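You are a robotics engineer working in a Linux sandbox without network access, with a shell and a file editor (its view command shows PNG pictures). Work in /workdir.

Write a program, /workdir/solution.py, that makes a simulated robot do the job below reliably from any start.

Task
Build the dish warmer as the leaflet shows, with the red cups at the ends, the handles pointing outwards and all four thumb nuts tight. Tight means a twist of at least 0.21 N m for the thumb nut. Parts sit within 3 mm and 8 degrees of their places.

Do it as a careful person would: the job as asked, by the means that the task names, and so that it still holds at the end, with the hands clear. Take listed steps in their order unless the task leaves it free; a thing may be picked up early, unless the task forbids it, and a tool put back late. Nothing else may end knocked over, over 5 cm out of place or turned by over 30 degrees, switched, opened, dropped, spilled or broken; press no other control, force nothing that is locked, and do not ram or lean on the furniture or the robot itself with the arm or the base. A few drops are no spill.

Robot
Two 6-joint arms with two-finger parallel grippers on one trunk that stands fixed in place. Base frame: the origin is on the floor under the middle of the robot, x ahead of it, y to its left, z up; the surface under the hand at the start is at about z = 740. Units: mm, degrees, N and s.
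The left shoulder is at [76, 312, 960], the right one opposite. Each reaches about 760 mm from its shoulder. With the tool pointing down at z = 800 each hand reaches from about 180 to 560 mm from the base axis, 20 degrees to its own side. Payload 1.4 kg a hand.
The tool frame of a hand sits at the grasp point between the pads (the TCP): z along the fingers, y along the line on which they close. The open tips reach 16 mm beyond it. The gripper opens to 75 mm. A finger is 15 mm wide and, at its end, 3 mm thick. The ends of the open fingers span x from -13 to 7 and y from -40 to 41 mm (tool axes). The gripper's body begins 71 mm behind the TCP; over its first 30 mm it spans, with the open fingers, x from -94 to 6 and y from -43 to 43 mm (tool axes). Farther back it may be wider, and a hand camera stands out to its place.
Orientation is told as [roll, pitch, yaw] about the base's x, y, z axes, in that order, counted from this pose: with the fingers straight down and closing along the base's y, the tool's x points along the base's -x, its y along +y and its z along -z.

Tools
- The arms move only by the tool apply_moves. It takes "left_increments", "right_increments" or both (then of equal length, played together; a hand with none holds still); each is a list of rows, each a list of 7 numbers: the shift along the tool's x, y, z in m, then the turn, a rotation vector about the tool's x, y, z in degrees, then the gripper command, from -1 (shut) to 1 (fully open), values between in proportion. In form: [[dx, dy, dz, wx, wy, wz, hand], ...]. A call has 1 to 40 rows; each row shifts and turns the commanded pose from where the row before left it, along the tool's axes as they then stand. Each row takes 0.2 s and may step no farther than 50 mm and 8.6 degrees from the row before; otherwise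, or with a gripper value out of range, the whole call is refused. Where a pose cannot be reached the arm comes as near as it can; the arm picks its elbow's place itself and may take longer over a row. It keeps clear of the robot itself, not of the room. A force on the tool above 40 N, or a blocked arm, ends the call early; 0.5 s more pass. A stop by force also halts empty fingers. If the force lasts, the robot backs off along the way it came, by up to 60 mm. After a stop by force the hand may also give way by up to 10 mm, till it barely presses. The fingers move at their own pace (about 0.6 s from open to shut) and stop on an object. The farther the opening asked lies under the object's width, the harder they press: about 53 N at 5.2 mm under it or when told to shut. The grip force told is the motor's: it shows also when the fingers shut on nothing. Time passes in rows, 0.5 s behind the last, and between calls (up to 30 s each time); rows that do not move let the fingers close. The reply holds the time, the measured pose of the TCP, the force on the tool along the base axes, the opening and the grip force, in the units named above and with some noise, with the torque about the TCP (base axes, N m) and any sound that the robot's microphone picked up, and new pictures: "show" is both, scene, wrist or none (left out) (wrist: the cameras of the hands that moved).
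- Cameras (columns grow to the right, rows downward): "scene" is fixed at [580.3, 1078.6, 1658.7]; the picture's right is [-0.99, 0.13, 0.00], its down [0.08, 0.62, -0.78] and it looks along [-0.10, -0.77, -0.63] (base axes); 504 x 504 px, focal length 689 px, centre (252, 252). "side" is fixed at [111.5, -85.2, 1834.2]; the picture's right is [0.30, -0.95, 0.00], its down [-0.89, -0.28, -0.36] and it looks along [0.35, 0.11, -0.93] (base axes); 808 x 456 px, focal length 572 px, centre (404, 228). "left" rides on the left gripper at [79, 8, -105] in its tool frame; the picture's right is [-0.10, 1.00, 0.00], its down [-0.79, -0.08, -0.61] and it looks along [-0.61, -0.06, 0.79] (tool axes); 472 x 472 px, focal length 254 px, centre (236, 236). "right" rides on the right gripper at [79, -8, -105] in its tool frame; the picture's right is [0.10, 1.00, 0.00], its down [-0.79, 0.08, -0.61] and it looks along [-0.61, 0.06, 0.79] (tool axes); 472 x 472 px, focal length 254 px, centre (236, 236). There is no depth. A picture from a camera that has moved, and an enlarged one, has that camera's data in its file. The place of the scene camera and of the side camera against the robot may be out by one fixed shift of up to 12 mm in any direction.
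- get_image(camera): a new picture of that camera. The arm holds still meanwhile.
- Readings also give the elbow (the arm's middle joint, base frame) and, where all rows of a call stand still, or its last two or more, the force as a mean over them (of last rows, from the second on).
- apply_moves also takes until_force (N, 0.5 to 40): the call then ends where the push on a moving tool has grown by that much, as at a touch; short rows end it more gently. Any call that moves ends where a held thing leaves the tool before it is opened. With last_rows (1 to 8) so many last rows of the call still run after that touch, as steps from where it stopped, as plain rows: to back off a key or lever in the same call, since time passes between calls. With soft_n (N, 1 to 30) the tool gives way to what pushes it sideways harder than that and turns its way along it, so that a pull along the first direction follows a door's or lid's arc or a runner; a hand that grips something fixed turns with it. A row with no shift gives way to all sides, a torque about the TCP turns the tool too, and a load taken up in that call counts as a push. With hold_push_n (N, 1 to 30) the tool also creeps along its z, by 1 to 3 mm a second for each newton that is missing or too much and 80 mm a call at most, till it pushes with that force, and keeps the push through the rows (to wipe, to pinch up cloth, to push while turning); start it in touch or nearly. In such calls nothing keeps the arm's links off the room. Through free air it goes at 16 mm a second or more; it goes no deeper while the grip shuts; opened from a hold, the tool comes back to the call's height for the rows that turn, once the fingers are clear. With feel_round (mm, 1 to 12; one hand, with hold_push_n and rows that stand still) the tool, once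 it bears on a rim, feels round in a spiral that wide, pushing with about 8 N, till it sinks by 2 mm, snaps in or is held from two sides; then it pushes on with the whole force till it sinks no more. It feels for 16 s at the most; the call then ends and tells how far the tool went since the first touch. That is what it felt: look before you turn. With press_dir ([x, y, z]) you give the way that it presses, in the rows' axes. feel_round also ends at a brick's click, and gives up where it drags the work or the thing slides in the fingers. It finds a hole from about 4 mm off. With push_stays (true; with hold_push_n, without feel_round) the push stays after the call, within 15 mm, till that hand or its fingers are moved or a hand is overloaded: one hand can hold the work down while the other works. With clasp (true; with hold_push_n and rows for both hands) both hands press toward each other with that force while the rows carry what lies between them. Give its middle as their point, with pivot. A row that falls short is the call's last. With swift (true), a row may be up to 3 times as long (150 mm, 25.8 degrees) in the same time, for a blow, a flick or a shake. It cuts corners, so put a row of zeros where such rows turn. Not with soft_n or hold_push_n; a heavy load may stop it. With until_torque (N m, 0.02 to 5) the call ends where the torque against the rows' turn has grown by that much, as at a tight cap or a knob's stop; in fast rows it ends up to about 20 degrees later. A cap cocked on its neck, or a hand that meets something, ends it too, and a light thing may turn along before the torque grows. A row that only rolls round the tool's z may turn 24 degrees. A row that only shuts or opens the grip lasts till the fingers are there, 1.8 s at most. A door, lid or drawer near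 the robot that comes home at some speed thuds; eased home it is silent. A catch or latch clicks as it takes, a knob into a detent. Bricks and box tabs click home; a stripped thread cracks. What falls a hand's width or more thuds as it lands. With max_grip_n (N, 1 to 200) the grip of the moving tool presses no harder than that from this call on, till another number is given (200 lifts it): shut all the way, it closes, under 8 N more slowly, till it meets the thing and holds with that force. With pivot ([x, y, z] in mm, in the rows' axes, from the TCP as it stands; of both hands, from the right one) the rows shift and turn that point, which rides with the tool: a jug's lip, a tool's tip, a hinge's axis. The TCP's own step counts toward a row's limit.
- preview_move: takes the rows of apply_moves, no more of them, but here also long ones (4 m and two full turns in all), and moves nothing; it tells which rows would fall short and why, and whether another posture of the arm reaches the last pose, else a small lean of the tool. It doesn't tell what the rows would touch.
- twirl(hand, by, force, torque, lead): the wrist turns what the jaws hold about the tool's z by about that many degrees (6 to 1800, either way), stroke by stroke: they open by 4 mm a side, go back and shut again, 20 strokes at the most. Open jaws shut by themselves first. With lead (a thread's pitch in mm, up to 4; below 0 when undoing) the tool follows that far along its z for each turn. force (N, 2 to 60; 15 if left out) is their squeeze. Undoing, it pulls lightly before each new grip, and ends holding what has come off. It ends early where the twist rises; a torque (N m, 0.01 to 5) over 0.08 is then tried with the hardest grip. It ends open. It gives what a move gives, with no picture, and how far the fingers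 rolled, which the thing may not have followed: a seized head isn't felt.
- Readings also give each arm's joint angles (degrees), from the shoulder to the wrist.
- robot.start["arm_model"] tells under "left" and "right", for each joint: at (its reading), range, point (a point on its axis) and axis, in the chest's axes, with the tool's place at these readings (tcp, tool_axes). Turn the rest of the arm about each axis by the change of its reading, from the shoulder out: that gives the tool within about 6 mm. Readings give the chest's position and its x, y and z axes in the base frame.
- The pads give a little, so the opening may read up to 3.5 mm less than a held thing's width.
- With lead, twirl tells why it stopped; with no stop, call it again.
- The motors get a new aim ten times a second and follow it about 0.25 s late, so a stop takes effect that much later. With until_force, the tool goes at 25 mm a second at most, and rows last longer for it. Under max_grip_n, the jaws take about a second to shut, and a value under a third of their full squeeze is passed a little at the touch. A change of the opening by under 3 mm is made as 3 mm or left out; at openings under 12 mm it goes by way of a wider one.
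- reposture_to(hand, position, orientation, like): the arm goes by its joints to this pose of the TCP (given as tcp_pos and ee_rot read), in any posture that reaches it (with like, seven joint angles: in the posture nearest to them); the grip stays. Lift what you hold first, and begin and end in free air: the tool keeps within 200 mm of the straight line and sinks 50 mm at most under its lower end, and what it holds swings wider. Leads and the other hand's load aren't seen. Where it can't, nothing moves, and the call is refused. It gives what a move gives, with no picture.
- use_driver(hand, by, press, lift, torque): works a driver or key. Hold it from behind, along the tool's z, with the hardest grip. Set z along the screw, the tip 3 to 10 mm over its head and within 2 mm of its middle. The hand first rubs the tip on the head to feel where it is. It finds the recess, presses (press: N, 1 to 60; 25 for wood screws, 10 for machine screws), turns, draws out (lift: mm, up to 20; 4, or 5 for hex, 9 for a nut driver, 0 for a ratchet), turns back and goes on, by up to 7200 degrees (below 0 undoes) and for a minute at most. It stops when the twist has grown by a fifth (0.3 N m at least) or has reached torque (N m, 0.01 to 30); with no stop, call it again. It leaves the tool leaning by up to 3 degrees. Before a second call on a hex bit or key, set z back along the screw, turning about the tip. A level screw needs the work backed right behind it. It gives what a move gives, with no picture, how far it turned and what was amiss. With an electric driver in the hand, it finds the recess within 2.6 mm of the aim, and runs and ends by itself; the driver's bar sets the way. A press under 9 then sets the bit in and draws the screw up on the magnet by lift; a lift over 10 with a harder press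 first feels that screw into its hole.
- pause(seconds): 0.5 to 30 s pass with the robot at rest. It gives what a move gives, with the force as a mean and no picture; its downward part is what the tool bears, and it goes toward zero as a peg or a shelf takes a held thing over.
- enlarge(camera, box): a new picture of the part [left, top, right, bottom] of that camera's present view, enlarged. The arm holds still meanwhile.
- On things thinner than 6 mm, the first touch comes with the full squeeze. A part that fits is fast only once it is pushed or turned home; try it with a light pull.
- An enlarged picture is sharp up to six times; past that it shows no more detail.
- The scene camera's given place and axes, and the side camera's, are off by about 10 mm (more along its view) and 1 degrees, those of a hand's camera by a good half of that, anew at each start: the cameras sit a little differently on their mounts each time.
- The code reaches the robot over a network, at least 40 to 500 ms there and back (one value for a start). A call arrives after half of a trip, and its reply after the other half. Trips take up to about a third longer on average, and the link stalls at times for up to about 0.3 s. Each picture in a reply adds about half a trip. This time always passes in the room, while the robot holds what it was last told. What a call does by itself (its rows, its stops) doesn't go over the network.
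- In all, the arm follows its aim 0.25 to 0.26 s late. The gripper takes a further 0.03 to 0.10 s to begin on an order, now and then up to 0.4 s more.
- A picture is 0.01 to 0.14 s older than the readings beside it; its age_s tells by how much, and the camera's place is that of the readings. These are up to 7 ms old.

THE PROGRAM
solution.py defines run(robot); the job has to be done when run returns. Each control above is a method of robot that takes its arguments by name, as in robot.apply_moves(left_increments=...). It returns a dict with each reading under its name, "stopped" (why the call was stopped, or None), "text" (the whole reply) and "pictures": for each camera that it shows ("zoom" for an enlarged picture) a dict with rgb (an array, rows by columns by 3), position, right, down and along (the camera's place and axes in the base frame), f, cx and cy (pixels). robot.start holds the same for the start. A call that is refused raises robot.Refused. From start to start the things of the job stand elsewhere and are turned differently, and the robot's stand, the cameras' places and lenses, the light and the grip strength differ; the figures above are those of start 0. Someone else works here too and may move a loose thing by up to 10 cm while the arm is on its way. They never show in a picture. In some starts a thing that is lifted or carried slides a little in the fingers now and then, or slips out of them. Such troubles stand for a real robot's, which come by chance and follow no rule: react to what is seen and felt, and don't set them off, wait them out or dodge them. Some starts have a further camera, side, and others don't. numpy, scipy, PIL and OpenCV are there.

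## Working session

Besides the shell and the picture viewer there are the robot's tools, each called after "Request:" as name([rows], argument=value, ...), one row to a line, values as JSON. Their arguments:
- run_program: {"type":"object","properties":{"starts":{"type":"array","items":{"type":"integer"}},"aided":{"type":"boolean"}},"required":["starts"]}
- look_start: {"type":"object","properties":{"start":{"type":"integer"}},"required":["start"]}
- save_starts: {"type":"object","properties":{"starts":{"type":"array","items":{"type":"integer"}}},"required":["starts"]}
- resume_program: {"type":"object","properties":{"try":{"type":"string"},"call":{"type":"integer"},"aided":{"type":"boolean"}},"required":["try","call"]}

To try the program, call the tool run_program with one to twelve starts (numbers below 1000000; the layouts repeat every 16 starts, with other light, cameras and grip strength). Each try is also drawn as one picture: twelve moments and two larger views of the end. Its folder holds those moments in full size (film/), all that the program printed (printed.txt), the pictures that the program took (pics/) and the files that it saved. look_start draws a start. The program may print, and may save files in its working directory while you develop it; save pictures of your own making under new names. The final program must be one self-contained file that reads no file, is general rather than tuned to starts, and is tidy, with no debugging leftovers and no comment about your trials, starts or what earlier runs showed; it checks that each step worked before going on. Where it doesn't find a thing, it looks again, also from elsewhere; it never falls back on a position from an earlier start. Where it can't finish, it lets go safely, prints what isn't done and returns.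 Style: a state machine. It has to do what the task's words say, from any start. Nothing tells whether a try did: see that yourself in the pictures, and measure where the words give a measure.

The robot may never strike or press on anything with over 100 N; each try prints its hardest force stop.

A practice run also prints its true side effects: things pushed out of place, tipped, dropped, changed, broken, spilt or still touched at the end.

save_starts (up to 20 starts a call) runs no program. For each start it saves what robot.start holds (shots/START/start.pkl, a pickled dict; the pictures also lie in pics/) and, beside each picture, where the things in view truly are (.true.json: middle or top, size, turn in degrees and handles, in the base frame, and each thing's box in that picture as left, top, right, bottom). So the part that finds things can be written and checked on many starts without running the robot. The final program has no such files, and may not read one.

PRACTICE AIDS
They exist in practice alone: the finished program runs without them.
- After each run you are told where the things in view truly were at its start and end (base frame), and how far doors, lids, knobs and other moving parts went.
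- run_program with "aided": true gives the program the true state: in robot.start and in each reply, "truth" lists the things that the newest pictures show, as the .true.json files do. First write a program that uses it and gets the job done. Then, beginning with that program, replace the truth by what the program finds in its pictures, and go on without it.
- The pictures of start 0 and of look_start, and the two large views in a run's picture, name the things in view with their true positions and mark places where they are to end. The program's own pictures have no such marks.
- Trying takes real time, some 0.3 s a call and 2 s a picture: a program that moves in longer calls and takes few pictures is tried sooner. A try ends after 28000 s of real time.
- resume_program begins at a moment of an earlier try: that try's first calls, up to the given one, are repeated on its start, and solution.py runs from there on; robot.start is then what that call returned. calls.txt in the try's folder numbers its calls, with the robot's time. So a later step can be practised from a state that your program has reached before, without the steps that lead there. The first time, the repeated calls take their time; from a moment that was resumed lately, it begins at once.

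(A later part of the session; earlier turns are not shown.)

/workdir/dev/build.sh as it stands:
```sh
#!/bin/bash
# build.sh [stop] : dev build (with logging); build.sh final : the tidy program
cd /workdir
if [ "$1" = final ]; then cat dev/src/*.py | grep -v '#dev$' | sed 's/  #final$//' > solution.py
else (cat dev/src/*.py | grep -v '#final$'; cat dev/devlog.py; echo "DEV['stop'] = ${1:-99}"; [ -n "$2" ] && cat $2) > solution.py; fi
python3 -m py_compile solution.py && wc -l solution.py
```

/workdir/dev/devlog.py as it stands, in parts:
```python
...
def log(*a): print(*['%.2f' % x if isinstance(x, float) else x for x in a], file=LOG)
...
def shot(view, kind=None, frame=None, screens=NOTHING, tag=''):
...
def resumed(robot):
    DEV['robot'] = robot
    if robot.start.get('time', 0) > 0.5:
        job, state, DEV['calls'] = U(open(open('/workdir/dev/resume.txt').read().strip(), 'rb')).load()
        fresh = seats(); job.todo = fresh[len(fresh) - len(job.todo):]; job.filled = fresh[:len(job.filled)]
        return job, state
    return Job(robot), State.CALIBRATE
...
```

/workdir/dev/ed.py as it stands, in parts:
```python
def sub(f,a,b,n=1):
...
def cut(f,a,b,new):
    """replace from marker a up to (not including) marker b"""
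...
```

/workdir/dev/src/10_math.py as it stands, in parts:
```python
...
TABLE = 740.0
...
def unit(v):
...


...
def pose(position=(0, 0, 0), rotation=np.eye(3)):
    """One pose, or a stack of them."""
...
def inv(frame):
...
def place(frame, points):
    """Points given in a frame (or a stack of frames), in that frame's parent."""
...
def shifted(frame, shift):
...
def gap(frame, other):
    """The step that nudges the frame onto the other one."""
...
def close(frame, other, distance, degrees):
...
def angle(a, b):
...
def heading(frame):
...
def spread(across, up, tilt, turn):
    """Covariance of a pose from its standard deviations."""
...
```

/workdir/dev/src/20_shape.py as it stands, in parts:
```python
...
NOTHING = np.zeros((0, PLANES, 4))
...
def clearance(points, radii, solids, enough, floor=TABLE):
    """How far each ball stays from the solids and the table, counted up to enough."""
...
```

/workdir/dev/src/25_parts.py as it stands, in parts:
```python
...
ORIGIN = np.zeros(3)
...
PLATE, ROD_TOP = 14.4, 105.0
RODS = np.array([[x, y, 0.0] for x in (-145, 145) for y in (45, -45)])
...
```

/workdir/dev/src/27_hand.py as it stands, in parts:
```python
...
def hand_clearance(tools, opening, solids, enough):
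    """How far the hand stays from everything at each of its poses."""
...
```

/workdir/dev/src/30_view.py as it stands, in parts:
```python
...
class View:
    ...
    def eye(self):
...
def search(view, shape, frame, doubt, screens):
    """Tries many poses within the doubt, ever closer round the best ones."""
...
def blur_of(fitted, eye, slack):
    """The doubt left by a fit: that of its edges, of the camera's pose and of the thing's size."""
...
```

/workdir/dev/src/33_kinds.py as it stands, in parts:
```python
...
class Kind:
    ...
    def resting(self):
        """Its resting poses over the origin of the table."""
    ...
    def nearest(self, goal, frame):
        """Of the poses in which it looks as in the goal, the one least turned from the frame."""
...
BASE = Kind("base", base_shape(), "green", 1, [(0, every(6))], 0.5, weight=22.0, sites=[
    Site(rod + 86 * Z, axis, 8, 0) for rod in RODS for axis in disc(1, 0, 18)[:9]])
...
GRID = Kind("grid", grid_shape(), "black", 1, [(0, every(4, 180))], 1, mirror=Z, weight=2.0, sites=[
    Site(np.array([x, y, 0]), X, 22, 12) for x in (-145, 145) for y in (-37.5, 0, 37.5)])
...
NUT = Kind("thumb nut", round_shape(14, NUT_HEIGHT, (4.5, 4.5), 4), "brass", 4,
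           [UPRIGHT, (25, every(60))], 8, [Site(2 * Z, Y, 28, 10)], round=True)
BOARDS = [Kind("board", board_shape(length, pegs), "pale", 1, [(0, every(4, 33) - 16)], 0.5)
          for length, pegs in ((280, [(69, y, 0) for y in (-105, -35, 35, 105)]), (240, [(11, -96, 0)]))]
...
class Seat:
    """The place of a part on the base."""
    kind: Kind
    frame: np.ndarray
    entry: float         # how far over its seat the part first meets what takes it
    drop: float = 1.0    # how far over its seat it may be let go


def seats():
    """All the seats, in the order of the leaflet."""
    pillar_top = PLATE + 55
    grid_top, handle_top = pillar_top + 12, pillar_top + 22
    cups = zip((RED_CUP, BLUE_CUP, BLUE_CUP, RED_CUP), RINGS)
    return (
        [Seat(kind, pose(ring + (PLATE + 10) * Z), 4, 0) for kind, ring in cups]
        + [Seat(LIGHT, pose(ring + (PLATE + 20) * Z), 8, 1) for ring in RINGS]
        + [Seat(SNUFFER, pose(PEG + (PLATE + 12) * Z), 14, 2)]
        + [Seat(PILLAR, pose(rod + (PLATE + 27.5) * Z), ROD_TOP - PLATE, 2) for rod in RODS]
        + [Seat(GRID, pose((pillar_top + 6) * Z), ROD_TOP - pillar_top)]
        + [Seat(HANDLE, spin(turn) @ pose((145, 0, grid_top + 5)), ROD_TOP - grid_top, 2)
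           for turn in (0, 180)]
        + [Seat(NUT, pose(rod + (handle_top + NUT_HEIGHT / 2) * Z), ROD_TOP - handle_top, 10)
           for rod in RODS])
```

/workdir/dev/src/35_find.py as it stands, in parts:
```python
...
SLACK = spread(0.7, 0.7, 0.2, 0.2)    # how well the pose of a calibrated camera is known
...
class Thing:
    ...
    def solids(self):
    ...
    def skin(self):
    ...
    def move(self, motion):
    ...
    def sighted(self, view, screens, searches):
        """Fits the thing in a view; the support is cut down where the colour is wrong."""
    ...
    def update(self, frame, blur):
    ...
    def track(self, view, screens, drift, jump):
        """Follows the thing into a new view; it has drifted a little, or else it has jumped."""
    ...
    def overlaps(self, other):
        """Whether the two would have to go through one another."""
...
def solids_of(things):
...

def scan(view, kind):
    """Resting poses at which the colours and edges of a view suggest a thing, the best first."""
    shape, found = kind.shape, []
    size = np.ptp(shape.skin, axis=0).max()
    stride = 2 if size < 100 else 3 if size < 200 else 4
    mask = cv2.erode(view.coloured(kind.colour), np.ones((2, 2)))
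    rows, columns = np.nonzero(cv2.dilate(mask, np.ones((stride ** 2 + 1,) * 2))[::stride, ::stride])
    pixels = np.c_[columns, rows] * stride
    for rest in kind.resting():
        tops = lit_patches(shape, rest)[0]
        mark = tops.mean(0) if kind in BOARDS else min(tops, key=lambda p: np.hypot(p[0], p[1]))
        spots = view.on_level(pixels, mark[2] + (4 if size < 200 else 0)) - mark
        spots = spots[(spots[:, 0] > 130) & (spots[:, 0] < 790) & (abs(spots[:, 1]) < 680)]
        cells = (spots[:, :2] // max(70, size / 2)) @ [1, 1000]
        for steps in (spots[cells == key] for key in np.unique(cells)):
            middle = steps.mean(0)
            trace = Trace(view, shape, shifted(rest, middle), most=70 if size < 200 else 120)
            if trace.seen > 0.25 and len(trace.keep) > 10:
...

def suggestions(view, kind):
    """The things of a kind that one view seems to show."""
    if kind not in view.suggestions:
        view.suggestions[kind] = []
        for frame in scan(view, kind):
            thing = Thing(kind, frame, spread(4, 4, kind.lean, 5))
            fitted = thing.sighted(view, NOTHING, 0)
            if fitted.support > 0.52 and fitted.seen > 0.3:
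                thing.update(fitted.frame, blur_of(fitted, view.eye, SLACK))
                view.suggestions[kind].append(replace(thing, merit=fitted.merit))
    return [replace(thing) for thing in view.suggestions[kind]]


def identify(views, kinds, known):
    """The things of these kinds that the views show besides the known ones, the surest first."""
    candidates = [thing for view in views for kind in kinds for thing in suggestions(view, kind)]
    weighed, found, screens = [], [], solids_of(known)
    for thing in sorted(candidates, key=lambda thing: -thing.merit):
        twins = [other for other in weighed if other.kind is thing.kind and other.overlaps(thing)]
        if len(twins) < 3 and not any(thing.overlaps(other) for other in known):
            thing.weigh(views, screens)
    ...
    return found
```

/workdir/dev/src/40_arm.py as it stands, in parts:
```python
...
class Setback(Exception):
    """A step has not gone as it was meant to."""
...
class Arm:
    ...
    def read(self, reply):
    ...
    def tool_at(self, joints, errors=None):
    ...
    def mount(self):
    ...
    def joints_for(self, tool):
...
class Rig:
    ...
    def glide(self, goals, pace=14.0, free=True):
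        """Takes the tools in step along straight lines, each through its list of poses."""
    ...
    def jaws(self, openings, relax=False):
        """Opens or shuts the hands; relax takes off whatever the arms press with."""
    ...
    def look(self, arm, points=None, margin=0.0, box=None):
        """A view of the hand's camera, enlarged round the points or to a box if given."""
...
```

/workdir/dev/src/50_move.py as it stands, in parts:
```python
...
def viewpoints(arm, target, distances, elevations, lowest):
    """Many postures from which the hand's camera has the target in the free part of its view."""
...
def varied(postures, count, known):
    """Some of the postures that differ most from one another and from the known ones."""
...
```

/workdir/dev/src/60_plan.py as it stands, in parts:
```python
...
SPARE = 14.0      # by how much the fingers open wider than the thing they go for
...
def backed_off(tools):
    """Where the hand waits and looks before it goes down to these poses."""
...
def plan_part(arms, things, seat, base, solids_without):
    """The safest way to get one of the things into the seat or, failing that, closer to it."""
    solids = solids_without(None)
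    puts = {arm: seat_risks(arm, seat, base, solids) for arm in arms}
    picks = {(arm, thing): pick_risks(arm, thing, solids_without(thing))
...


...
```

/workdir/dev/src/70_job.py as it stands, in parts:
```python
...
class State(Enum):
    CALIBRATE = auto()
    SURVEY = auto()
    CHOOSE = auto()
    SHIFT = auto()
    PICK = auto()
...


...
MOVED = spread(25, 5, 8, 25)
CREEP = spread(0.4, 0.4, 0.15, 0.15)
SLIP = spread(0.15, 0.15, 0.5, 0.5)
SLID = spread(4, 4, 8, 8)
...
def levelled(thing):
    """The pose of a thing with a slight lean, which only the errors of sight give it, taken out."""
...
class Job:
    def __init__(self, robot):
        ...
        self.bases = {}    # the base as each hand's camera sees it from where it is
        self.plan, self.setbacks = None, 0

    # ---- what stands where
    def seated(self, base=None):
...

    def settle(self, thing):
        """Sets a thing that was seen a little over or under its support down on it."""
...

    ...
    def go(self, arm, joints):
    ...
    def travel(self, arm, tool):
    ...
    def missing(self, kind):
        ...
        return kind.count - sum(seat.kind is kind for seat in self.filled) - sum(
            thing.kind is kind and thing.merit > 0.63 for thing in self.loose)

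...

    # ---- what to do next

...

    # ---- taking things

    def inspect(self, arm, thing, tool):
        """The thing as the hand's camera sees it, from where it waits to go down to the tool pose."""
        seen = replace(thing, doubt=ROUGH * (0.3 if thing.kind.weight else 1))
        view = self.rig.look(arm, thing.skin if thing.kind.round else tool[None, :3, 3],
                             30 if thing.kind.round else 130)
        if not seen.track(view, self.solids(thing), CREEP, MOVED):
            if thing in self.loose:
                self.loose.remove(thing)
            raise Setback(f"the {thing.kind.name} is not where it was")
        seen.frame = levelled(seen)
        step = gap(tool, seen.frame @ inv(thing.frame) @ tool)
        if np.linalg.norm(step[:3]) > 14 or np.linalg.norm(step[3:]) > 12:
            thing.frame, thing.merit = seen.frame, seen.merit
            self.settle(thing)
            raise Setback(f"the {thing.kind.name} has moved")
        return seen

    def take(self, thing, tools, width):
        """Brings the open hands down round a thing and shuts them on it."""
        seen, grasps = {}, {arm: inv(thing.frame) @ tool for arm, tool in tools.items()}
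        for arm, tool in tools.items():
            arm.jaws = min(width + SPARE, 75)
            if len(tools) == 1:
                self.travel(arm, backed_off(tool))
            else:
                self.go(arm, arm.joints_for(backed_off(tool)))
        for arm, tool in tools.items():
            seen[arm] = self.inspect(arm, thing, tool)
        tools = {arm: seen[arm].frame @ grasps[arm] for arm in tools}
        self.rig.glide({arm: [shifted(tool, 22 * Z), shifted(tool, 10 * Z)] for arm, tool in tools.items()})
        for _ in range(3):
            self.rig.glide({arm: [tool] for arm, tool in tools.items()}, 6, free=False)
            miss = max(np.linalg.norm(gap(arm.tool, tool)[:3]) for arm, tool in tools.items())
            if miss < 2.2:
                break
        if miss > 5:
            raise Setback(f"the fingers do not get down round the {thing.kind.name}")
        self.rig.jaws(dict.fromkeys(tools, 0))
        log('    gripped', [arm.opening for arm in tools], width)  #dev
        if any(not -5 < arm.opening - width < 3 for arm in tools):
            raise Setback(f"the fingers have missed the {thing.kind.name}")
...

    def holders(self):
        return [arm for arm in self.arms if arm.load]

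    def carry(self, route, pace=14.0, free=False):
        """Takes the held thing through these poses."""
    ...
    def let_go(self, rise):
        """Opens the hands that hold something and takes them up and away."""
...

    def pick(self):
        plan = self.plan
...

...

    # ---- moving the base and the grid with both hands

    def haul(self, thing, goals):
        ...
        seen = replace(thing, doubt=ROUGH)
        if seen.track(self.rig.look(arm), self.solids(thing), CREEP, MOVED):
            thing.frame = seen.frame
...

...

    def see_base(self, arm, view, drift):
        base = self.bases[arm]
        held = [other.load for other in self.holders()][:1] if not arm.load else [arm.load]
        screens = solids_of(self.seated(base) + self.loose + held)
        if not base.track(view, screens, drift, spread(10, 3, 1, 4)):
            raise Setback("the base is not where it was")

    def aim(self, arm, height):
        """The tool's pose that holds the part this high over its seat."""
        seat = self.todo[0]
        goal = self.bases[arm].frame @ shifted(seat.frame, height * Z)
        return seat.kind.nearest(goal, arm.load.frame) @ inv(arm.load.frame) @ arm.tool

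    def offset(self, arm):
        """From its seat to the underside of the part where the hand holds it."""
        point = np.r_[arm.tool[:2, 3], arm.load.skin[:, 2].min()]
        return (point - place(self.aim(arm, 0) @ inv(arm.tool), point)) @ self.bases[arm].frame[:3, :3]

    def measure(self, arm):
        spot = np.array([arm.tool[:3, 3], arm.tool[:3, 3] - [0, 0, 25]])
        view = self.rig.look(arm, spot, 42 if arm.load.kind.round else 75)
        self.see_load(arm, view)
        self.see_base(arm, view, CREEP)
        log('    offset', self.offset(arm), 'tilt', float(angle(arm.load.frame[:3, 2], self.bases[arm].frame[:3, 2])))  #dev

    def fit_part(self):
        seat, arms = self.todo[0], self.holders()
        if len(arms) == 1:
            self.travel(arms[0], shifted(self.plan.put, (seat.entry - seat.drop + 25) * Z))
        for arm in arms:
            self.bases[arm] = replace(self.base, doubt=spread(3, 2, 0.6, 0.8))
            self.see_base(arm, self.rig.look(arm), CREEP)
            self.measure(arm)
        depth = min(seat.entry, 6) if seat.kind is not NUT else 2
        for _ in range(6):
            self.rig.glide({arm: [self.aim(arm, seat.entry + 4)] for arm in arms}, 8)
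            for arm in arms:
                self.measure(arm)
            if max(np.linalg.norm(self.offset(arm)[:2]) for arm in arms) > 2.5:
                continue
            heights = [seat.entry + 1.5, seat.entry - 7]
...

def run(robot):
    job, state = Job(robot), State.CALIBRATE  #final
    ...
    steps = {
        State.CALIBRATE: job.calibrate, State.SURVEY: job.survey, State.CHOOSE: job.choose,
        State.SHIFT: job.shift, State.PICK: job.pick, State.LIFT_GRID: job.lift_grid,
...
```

```bash
cd /workdir && cp dev/src/70_job.py /tmp/70_old.py && python3 - <<'EOF'
exec(open('dev/ed.py').read())
sub('70_job.py',"    SURVEY = auto()\n","    SURVEY = auto()\n    SEARCH = auto()\n")
sub('70_job.py',"""        self.plan, self.setbacks = None, 0
""","""        self.plan = None
        self.lost = None   # a thing that has to be looked for, where it was last known to be
        self.setbacks = 0
""")
sub('70_job.py','''    def settle(self, thing):''','''    def screens(self, without=None):
        return solids_of(thing for thing in [self.base, *self.seated(), *self.loose]
                         if thing is not without and thing.kind not in BOARDS)

    def over_base(self, thing):
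        return (abs(place(inv(self.base.frame), thing.frame[:3, 3])[:2]) < (180, 80)).all()

    def settle(self, thing):''')
cut('70_job.py','    # ---- what to do next','    # ---- taking things','''    def search(self):
        """Looks for a lost thing round the place where it was last known to be."""
        lost, self.lost = self.lost, None
        spot, views = np.r_[lost.frame[:2, 3], TABLE + 15], []
        arm = self.arms[0 if spot[1] > 0 else 1]
        arm.jaws = 0
        size = np.ptp(lost.kind.shape.skin) / 2
        postures = viewpoints(arm, spot, (240 + size / 2, 400), (42, 85), 150)
        for joints in varied(postures, 4, [arm.joints]):
            self.travel(arm, arm.tool_at(joints))
            views.append(self.rig.look(arm, spot[None], 120 + size))
            shot(views[-1], tag='search')  #dev
            known = self.loose if lost is self.base else [self.base, *self.seated(), *self.loose]
            found = identify(views, [lost.kind], known, LEVELS if self.over_base(lost) else LEVELS[:1])
            log('  searched', lost.kind.name, [(round(t.merit, 2), t.frame[:3, 3].round(), round(angle(t.frame[:3, 2], Z))) for t in found])  #dev
            if len(views) > 1 and found and found[0].merit > SURE:
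                self.settle(found[0])
                if lost is self.base:
                    self.base = found[0]
                else:
                    self.loose.append(found[0])
                return State.CHOOSE
        return State.SURVEY

    # ---- what to do next

    def choose(self):
        if not self.todo:
            return State.DONE
        if len(self.filled) >= DEV.get('stop', 99): return State.DONE  #dev
        if self.lost:
            return State.SEARCH
        x, y = self.base.frame[:2, 3]
        if not (310 < x < 390 and abs(y) < 60 and abs(abs(heading(self.base.frame)) - 90) < 15):
            return State.SHIFT
        seat = self.todo[0]
        things = [thing for thing in self.loose if thing.kind is seat.kind]
        if not things:
            self.lost = Thing(seat.kind, self.base.frame @ seat.frame)
            raise Setback(f"no {seat.kind.name} is in sight")
        for thing in things:
            if seat.holds(thing, self.base):
                self.loose.remove(thing)
                return self.next_seat()
        if seat.kind is GRID:
            return State.LIFT_GRID
        things = [thing for thing in things if self.over_base(thing)] or things
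        self.plan = plan_part(self.arms, things, seat, self.base, self.solids)
        log('  plan', seat.kind.name, self.plan.arm.hand, self.plan.risk, 'direct' if self.plan.rest is None else 'relay', self.plan.thing.frame[:3, 3].round(), 'lean %.0f/%.0f' % (angle(self.plan.pick[:3, 2], -Z), angle(self.plan.put[:3, 2], -Z)), 'put', self.plan.put[:3, 3].round())  #dev
        if not np.isfinite(self.plan.risk):
            self.lose(self.plan.thing)
            raise Setback(f"the {seat.kind.name} cannot be reached")
        return State.PICK

    def next_seat(self):
        self.filled.append(self.todo.pop(0))
        self.setbacks = 0
        for arm in self.arms:
            arm.mishaps = []
        return State.CHOOSE

    def lose(self, thing):
        self.lost = thing
        if thing in self.loose:
            self.loose.remove(thing)

''')
cut('70_job.py','    def inspect(self','    def holders(self','''    def inspect(self, arm, thing, tool):
        """The thing as the hand's camera sees it, from where it waits to go down to the tool pose."""
        seen = replace(thing, doubt=ROUGH * (0.3 if thing.kind.weight else 1))
        view = self.rig.look(arm, thing.skin if thing.kind.round else tool[None, :3, 3],
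                             30 if thing.kind.round else 130)
        found = seen.track(view, self.screens(thing), CREEP, MOVED)
        seen.frame = levelled(seen)
        if not (found and close(tool, seen.frame @ inv(thing.frame) @ tool, 14, 12)):
            self.lose(thing)
            raise Setback(f"the {thing.kind.name} is not where it was")
        return seen

    def take(self, thing, tools, width):
        """Brings the open hands down round a thing and shuts them on it."""
        grasps = {arm: inv(thing.frame) @ tool for arm, tool in tools.items()}
        for arm, tool in tools.items():
            arm.jaws = min(width + SPARE, 75)
            if len(tools) == 1:
                self.travel(arm, backed_off(tool))
            else:
                self.go(arm, arm.joints_for(backed_off(tool)))
        seen = {arm: self.inspect(arm, thing, tool) for arm, tool in tools.items()}
        tools = {arm: seen[arm].frame @ grasps[arm] for arm in tools}
        self.rig.glide({arm: shifted(tool, np.outer([22, 10], Z)) for arm, tool in tools.items()})
        for allowed in (2.2, 3, 5):
            self.rig.glide({arm: [tool] for arm, tool in tools.items()}, 6, free=False)
            if all(close(arm.tool, tool, allowed, 5) for arm, tool in tools.items()):
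                break
        else:
            raise Setback(f"the fingers do not get down round the {thing.kind.name}")
        self.rig.jaws(dict.fromkeys(tools, 0))
        log('    gripped', [arm.opening for arm in tools], width)  #dev
        if any(not -5 < arm.opening - width < 3 for arm in tools):
            raise Setback(f"the fingers have missed the {thing.kind.name}")
        for arm in tools:
            arm.load = replace(seen[arm], doubt=spread(2, 1.5, *[3 if len(tools) == 1 else 1] * 2))
            arm.burden = thing.kind.weight / len(tools)
        if thing in self.loose:
            self.loose.remove(thing)

''')
cut('70_job.py','    def pick(self):','    # ---- moving the base','''    def lift(self, arm):
        """Draws what the hand holds straight up, off any peg or rod that it may be on."""
        rise = 22.0
        if clearance(place(self.base.frame, RODS + 80 * Z)[:, :2] @ np.eye(3)[:2] + arm.load.frame[2, 3] * Z,
                     0, arm.load.solids, 1, -np.inf).min() < 0:
            rise = max(rise, TABLE + ROD_TOP + 10 - arm.load.skin[:, 2].min())
        self.rig.glide({arm: [shifted(arm.tool, rise * Z), shifted(backed_off(arm.tool), (rise - 22) * Z)]})

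    def see_load(self, arm, view=None):
        view = view or self.rig.look(arm, arm.load.skin, 12)
        if not arm.load.track(view, self.screens(), SLIP, SLID):
            raise Setback(f"the {arm.load.kind.name} cannot be made out in the hand")
        log('    in hand', *(lambda g: (g[:3, 3], g[:3, 2]))(inv(arm.tool) @ arm.load.frame))  #dev

    def pick(self):
        plan = self.plan
        self.take(plan.thing, {plan.arm: plan.pick}, plan.width)
        self.lift(plan.arm)
        self.see_load(plan.arm)
        return State.FIT if plan.rest is None else State.SET_DOWN

    def set_down(self):
        arm, thing = self.plan.arm, self.plan.arm.load
        self.travel(arm, shifted(self.plan.put, 25 * Z))
        seen = thing.track(self.rig.look(arm, thing.skin, 15), self.screens(), SLIP, SLID)
        self.carry(shifted(thing.kind.nearest(self.plan.rest, thing.frame), np.outer([8, -3], Z)), 5)
        self.let_go(45)
        self.settle(thing)
        self.loose.append(thing)
        if not seen:
            self.lose(thing)
        return State.CHOOSE

''')
cut('70_job.py','    def see_base(self','def run(robot)','''    def see_base(self, arm, view, drift):
        base = self.bases[arm]
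        others = [thing for thing in self.loose if thing.kind not in BOARDS]
        screens = solids_of(self.seated(base) + others + ([arm.load] if arm.load else []))
        if not base.track(view, screens, drift, spread(10, 3, 1, 4)):
            self.lost = self.base
            raise Setback("the base is not where it was")

    def aim(self, arm, height, trim=ORIGIN):
        """The tool's pose that holds the part this high over its seat."""
        seat = self.todo[0]
        goal = self.bases[arm].frame @ shifted(seat.frame, height * Z + trim)
        return seat.kind.nearest(goal, arm.load.frame) @ inv(arm.load.frame) @ arm.tool

    def offset(self, arm):
        """From its seat to the underside of the part where the hand holds it, in the base's axes."""
        middle = arm.tool if arm.load.kind is GRID else arm.load.frame
        point = np.r_[middle[:2, 3], arm.load.skin[:, 2].min()]
        return (point - place(self.aim(arm, 0) @ inv(arm.tool), point)) @ self.bases[arm].frame[:3, :3]

    def lowest(self, arm):
        """How close over its seat the hand can take the part without touching anything itself."""
        base, heights = self.bases[arm], np.arange(self.todo[0].entry + 4, -1, -1)
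        room = hand_clearance(shifted(self.aim(arm, 0), np.outer(heights, Z)), arm.opening,
                              solids_of([base] + self.seated(base)), 1)
        return heights[np.minimum.accumulate(room) > -0.5].min(initial=heights[0] + 1)

    def measure(self, arm, margin=None):
        """Finds both the held part and the base in one picture."""
        spot = np.array([arm.tool[:3, 3], arm.tool[:3, 3] - 25 * Z])
        view = self.rig.look(arm, spot, margin or (42 if arm.load.kind.round else 75))
        self.see_load(arm, view)
        self.see_base(arm, view, CREEP)
        log('    offset', self.offset(arm), 'tilt', float(angle(arm.load.frame[:3, 2], self.bases[arm].frame[:3, 2])))  #dev

    def lower(self, heights, trims, pace, free):
        self.rig.glide({arm: [self.aim(arm, height, trim) for height in heights]
                        for arm, trim in trims.items()}, pace, free)

    def enter(self, trims, lowest):
        """Sets the part onto what takes it, again and again till it goes in."""
        seat = self.todo[0]
        inside = max(seat.entry - seat.bite, (seat.entry + lowest) / 2)
        for _ in range(9):
            self.lower([seat.entry + 4, seat.entry + 1, seat.entry - 9], trims, 3, False)
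            for arm in trims:
                self.measure(arm)
            stuck = [arm for arm in trims if self.offset(arm)[2] > inside]
            if not stuck:
                return
            for arm in stuck:
                # The touch tells the part's true height, and so its distance from the camera.
                offset = self.offset(arm)
                sight = unit(arm.tool[:3, :3] @ (12 * Z - arm.mount[:3, 3])) @ self.bases[arm].frame[:3, :3]
                offset += 0.7 * sight * np.clip((seat.entry - offset[2]) / min(sight[2], -0.4), -6, 6)
                trims[arm] = np.clip(trims[arm] - 0.7 * offset * [1, 1, 0], -5, 5)
                log('    stuck', offset, 'trim', trims[arm])  #dev
        raise Setback(f"the {seat.kind.name} does not go into its seat")

    def fit_part(self):
        seat, arms = self.todo[0], self.holders()
        if len(arms) == 1:
            self.travel(arms[0], shifted(self.plan.put, (seat.entry - seat.drop + 25) * Z))
        for arm in arms:
            self.bases[arm] = replace(self.base, doubt=spread(3, 2, 0.6, 0.8))
            self.measure(arm, 200)
        lowest = max(seat.drop, *(self.lowest(arm) for arm in arms))
        log('    lowest', lowest)  #dev
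        if lowest > max(seat.entry / 2, min(seat.entry + 2, 10), seat.drop):
            raise Setback(f"the {seat.kind.name} lies badly in the hand")
        trims = dict.fromkeys(arms, ORIGIN)
        for height in (7, 5, 5):
            self.lower([seat.entry + height], trims, 8, True)
            for arm in arms:
                self.measure(arm)
            if max(np.linalg.norm(self.offset(arm)[:2]) for arm in arms) < 2.5:
                break
        self.enter(trims, lowest)
        if seat.kind is NUT:
            return State.TIGHTEN
        if seat.entry - 9 > lowest:
            self.lower([lowest], trims, 9, False)
            log('    down', *[self.offset(arm) for arm in arms])  #dev
        self.plan = replace(self.plan, arm=arms[0])
        self.let_go(max(seat.entry, 20) + 20)
        return State.CHECK

    def tighten(self):
        return State.GIVE_UP

    def check(self):
        seat, arm = self.todo[0], self.plan.arm
        base = self.bases[arm]
        part = Thing(seat.kind, base.frame @ seat.frame, spread(2, 3, 4, 1))
        view = self.rig.look(arm, part.skin, 35)
        self.loose.append(part)
        self.see_base(arm, view, CREEP * 4)
        self.base.frame = levelled(base)
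        self.settle(self.base)
        part.frame = base.frame @ seat.frame
        found = part.track(view, solids_of([base] + self.seated(base)), CREEP, SLID)
        part.move(self.base.frame @ inv(base.frame))
        log('  checked', seat.kind.name, found, gap(seat.kind.nearest(self.base.frame @ seat.frame, part.frame), part.frame))  #dev
        if found and seat.holds(part, self.base):
            self.loose.remove(part)
            return self.next_seat()
        self.lose(part)
        raise Setback(f"the {seat.kind.name} does not sit right")

    # ---- when something goes wrong

    def recover(self):
        return State.GIVE_UP

    def give_up(self):
        return State.DONE


''')
sub('70_job.py',"State.SURVEY: job.survey, State.CHOOSE: job.choose,","State.SURVEY: job.survey, State.SEARCH: job.search,\n        State.CHOOSE: job.choose,")
sub('70_job.py',"thing.merit > 0.63","thing.merit > SURE",2)
sub('70_job.py',"""        if seen.track(self.rig.look(arm), self.solids(thing), CREEP, MOVED):""","""        if seen.track(self.rig.look(arm), self.screens(thing), CREEP, MOVED):""")
sub('70_job.py',"""ROUGH = ""","""LEVELS = (0.0, PLATE, 35.0, 80.0)    # heights at which a thing may have come to rest
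SURE = 0.63                          # the merit from which a find is believed

ROUGH = """)
sub('70_job.py',"""        if clearance(place(self.base.frame, RODS + 80 * Z)[:, :2] @ np.eye(3)[:2] + arm.load.frame[2, 3] * Z,
                     0, arm.load.solids, 1, -np.inf).min() < 0:
""","""        if any(arm.load.overlaps(Thing(BASE, shifted(self.base.frame, -low * Z))) for low in (0, 5)) or False:
""")
cut('70_job.py',"        if any(arm.load.overlaps","            rise = max","""        rods = place(self.base.frame, RODS + np.clip(arm.load.frame[2, 3] - TABLE, 0, ROD_TOP) * Z)
        if clearance(rods, 0, arm.load.solids, 1, -np.inf).min() < 0:
""")
sub('33_kinds.py','''    drop: float = 1.0    # how far over its seat it may be let go
''','''    drop: float = 1.0    # how far over its seat it may be let go
    bite: float = 4.0    # how far past the entry it surely is in

    def holds(self, thing, base):
        step = gap(self.kind.nearest(base.frame @ self.frame, thing.frame), thing.frame)
        return max(np.linalg.norm(step[:2]), abs(step[2]), np.linalg.norm(step[3:]) / 2) < 3
''')
sub('33_kinds.py',"ROD_TOP - handle_top, 10)","ROD_TOP - handle_top, 10, 0.5)")
# search at several levels
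sub('35_find.py',"def scan(view, kind):","def scan(view, kind, level=0.0):")
sub('35_find.py',"    for rest in kind.resting():\n","    for rest in shifted(np.array(list(kind.resting())), level * Z):\n")
cut('35_find.py','def suggestions','    weighed, found','''def suggestions(view, kind, level):
    """The things of a kind that one view seems to show at about this height over the table."""
    if (kind, level) not in view.suggestions:
        view.suggestions[kind, level] = things = []
        for frame in scan(view, kind, level):
            thing = Thing(kind, frame, spread(4, 4, kind.lean, 5))
            fitted = thing.sighted(view, NOTHING, 0)
            if fitted.support > 0.52 and fitted.seen > 0.3:
                thing.update(fitted.frame, blur_of(fitted, view.eye, SLACK))
                things.append(replace(thing, merit=fitted.merit))
    return [replace(thing) for thing in view.suggestions[kind, level]]


def identify(views, kinds, known, levels=(0.0,)):
    """The things of these kinds that the views show besides the known ones, the surest first."""
    candidates = [thing for case in itertools.product(views, kinds, levels) for thing in suggestions(*case)]
''')
sub('35_find.py',"weighed, found, screens = [], [], solids_of(known)","weighed, found, screens = [], [], solids_of(thing for thing in known if thing.kind not in BOARDS)")
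sub('60_plan.py',"    solids = solids_without(None)\n","    solids = solids_without(things[0] if len(things) == 1 else None)\n")
sub('dev/devlog.py',"        fresh = seats();","        for a in job.arms: a.__dict__.setdefault('mishaps', [])\n        job.__dict__.setdefault('lost', None)\n        fresh = seats();")
EOF
ls runs/019*/state*; grep -n "== CHOOSE" runs/019*/log.txt;  dev/build.sh 13
```

```text
runs/019_start21/state0186.pkl
runs/019_start21/state0194.pkl
runs/019_start21/state0207.pkl
runs/019_start21/state0214.pkl
runs/019_start21/state0232.pkl
runs/019_start21/state0240.pkl
1:== CHOOSE call 186 t 0 cpu 0.38
40:== CHOOSE call 207 t 371.50 cpu 1.81
91:== CHOOSE call 232 t 414.20 cpu 3.38
2114 solution.py
```

```bash
cd /workdir; ls dev dev/src; wc -l dev/src/*; cat dev/build.sh; cat dev/resume.txt; ls runs | tail -8
```

```text
dev:
build.sh
data.py
devlog.py
dims.py
ed.py
exp_head.py
fing.py
fing2.py
geo.py
kin0.py
kinds.py
l.sh
lib0.py
load.py
moves.py
resume.txt
show.py
src
t_body.py
t_body2.py
t_body3.py
t_body4.py
t_find.py
t_plan.py
util.py
x1.py
x2.py
x3.py
zoom.py

dev/src:
10_math.py
20_shape.py
25_parts.py
27_hand.py
30_view.py
33_kinds.py
35_find.py
40_arm.py
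45_calib.py
50_move.py
60_plan.py
70_job.py
  102 dev/src/10_math.py
  162 dev/src/20_shape.py
  107 dev/src/25_parts.py
   36 dev/src/27_hand.py
  213 dev/src/30_view.py
  108 dev/src/33_kinds.py
  158 dev/src/35_find.py
  284 dev/src/40_arm.py
   56 dev/src/45_calib.py
   57 dev/src/50_move.py
  250 dev/src/60_plan.py
  531 dev/src/70_job.py
 2064 total
#!/bin/bash
# build.sh [stop] : dev build (with logging); build.sh final : the tidy program
cd /workdir
if [ "$1" = final ]; then cat dev/src/*.py | grep -v '#dev$' | sed 's/  #final$//' > solution.py
else (cat dev/src/*.py | grep -v '#final$'; cat dev/devlog.py; echo "DEV['stop'] = ${1:-99}"; [ -n "$2" ] && cat $2) > solution.py; fi
python3 -m py_compile solution.py && wc -l solution.py
/workdir/runs/017_start21/state0186.pkl
012_start21
013_start21
014_start0
015_start21
016_start21
017_start21
018_start21
019_start21
```

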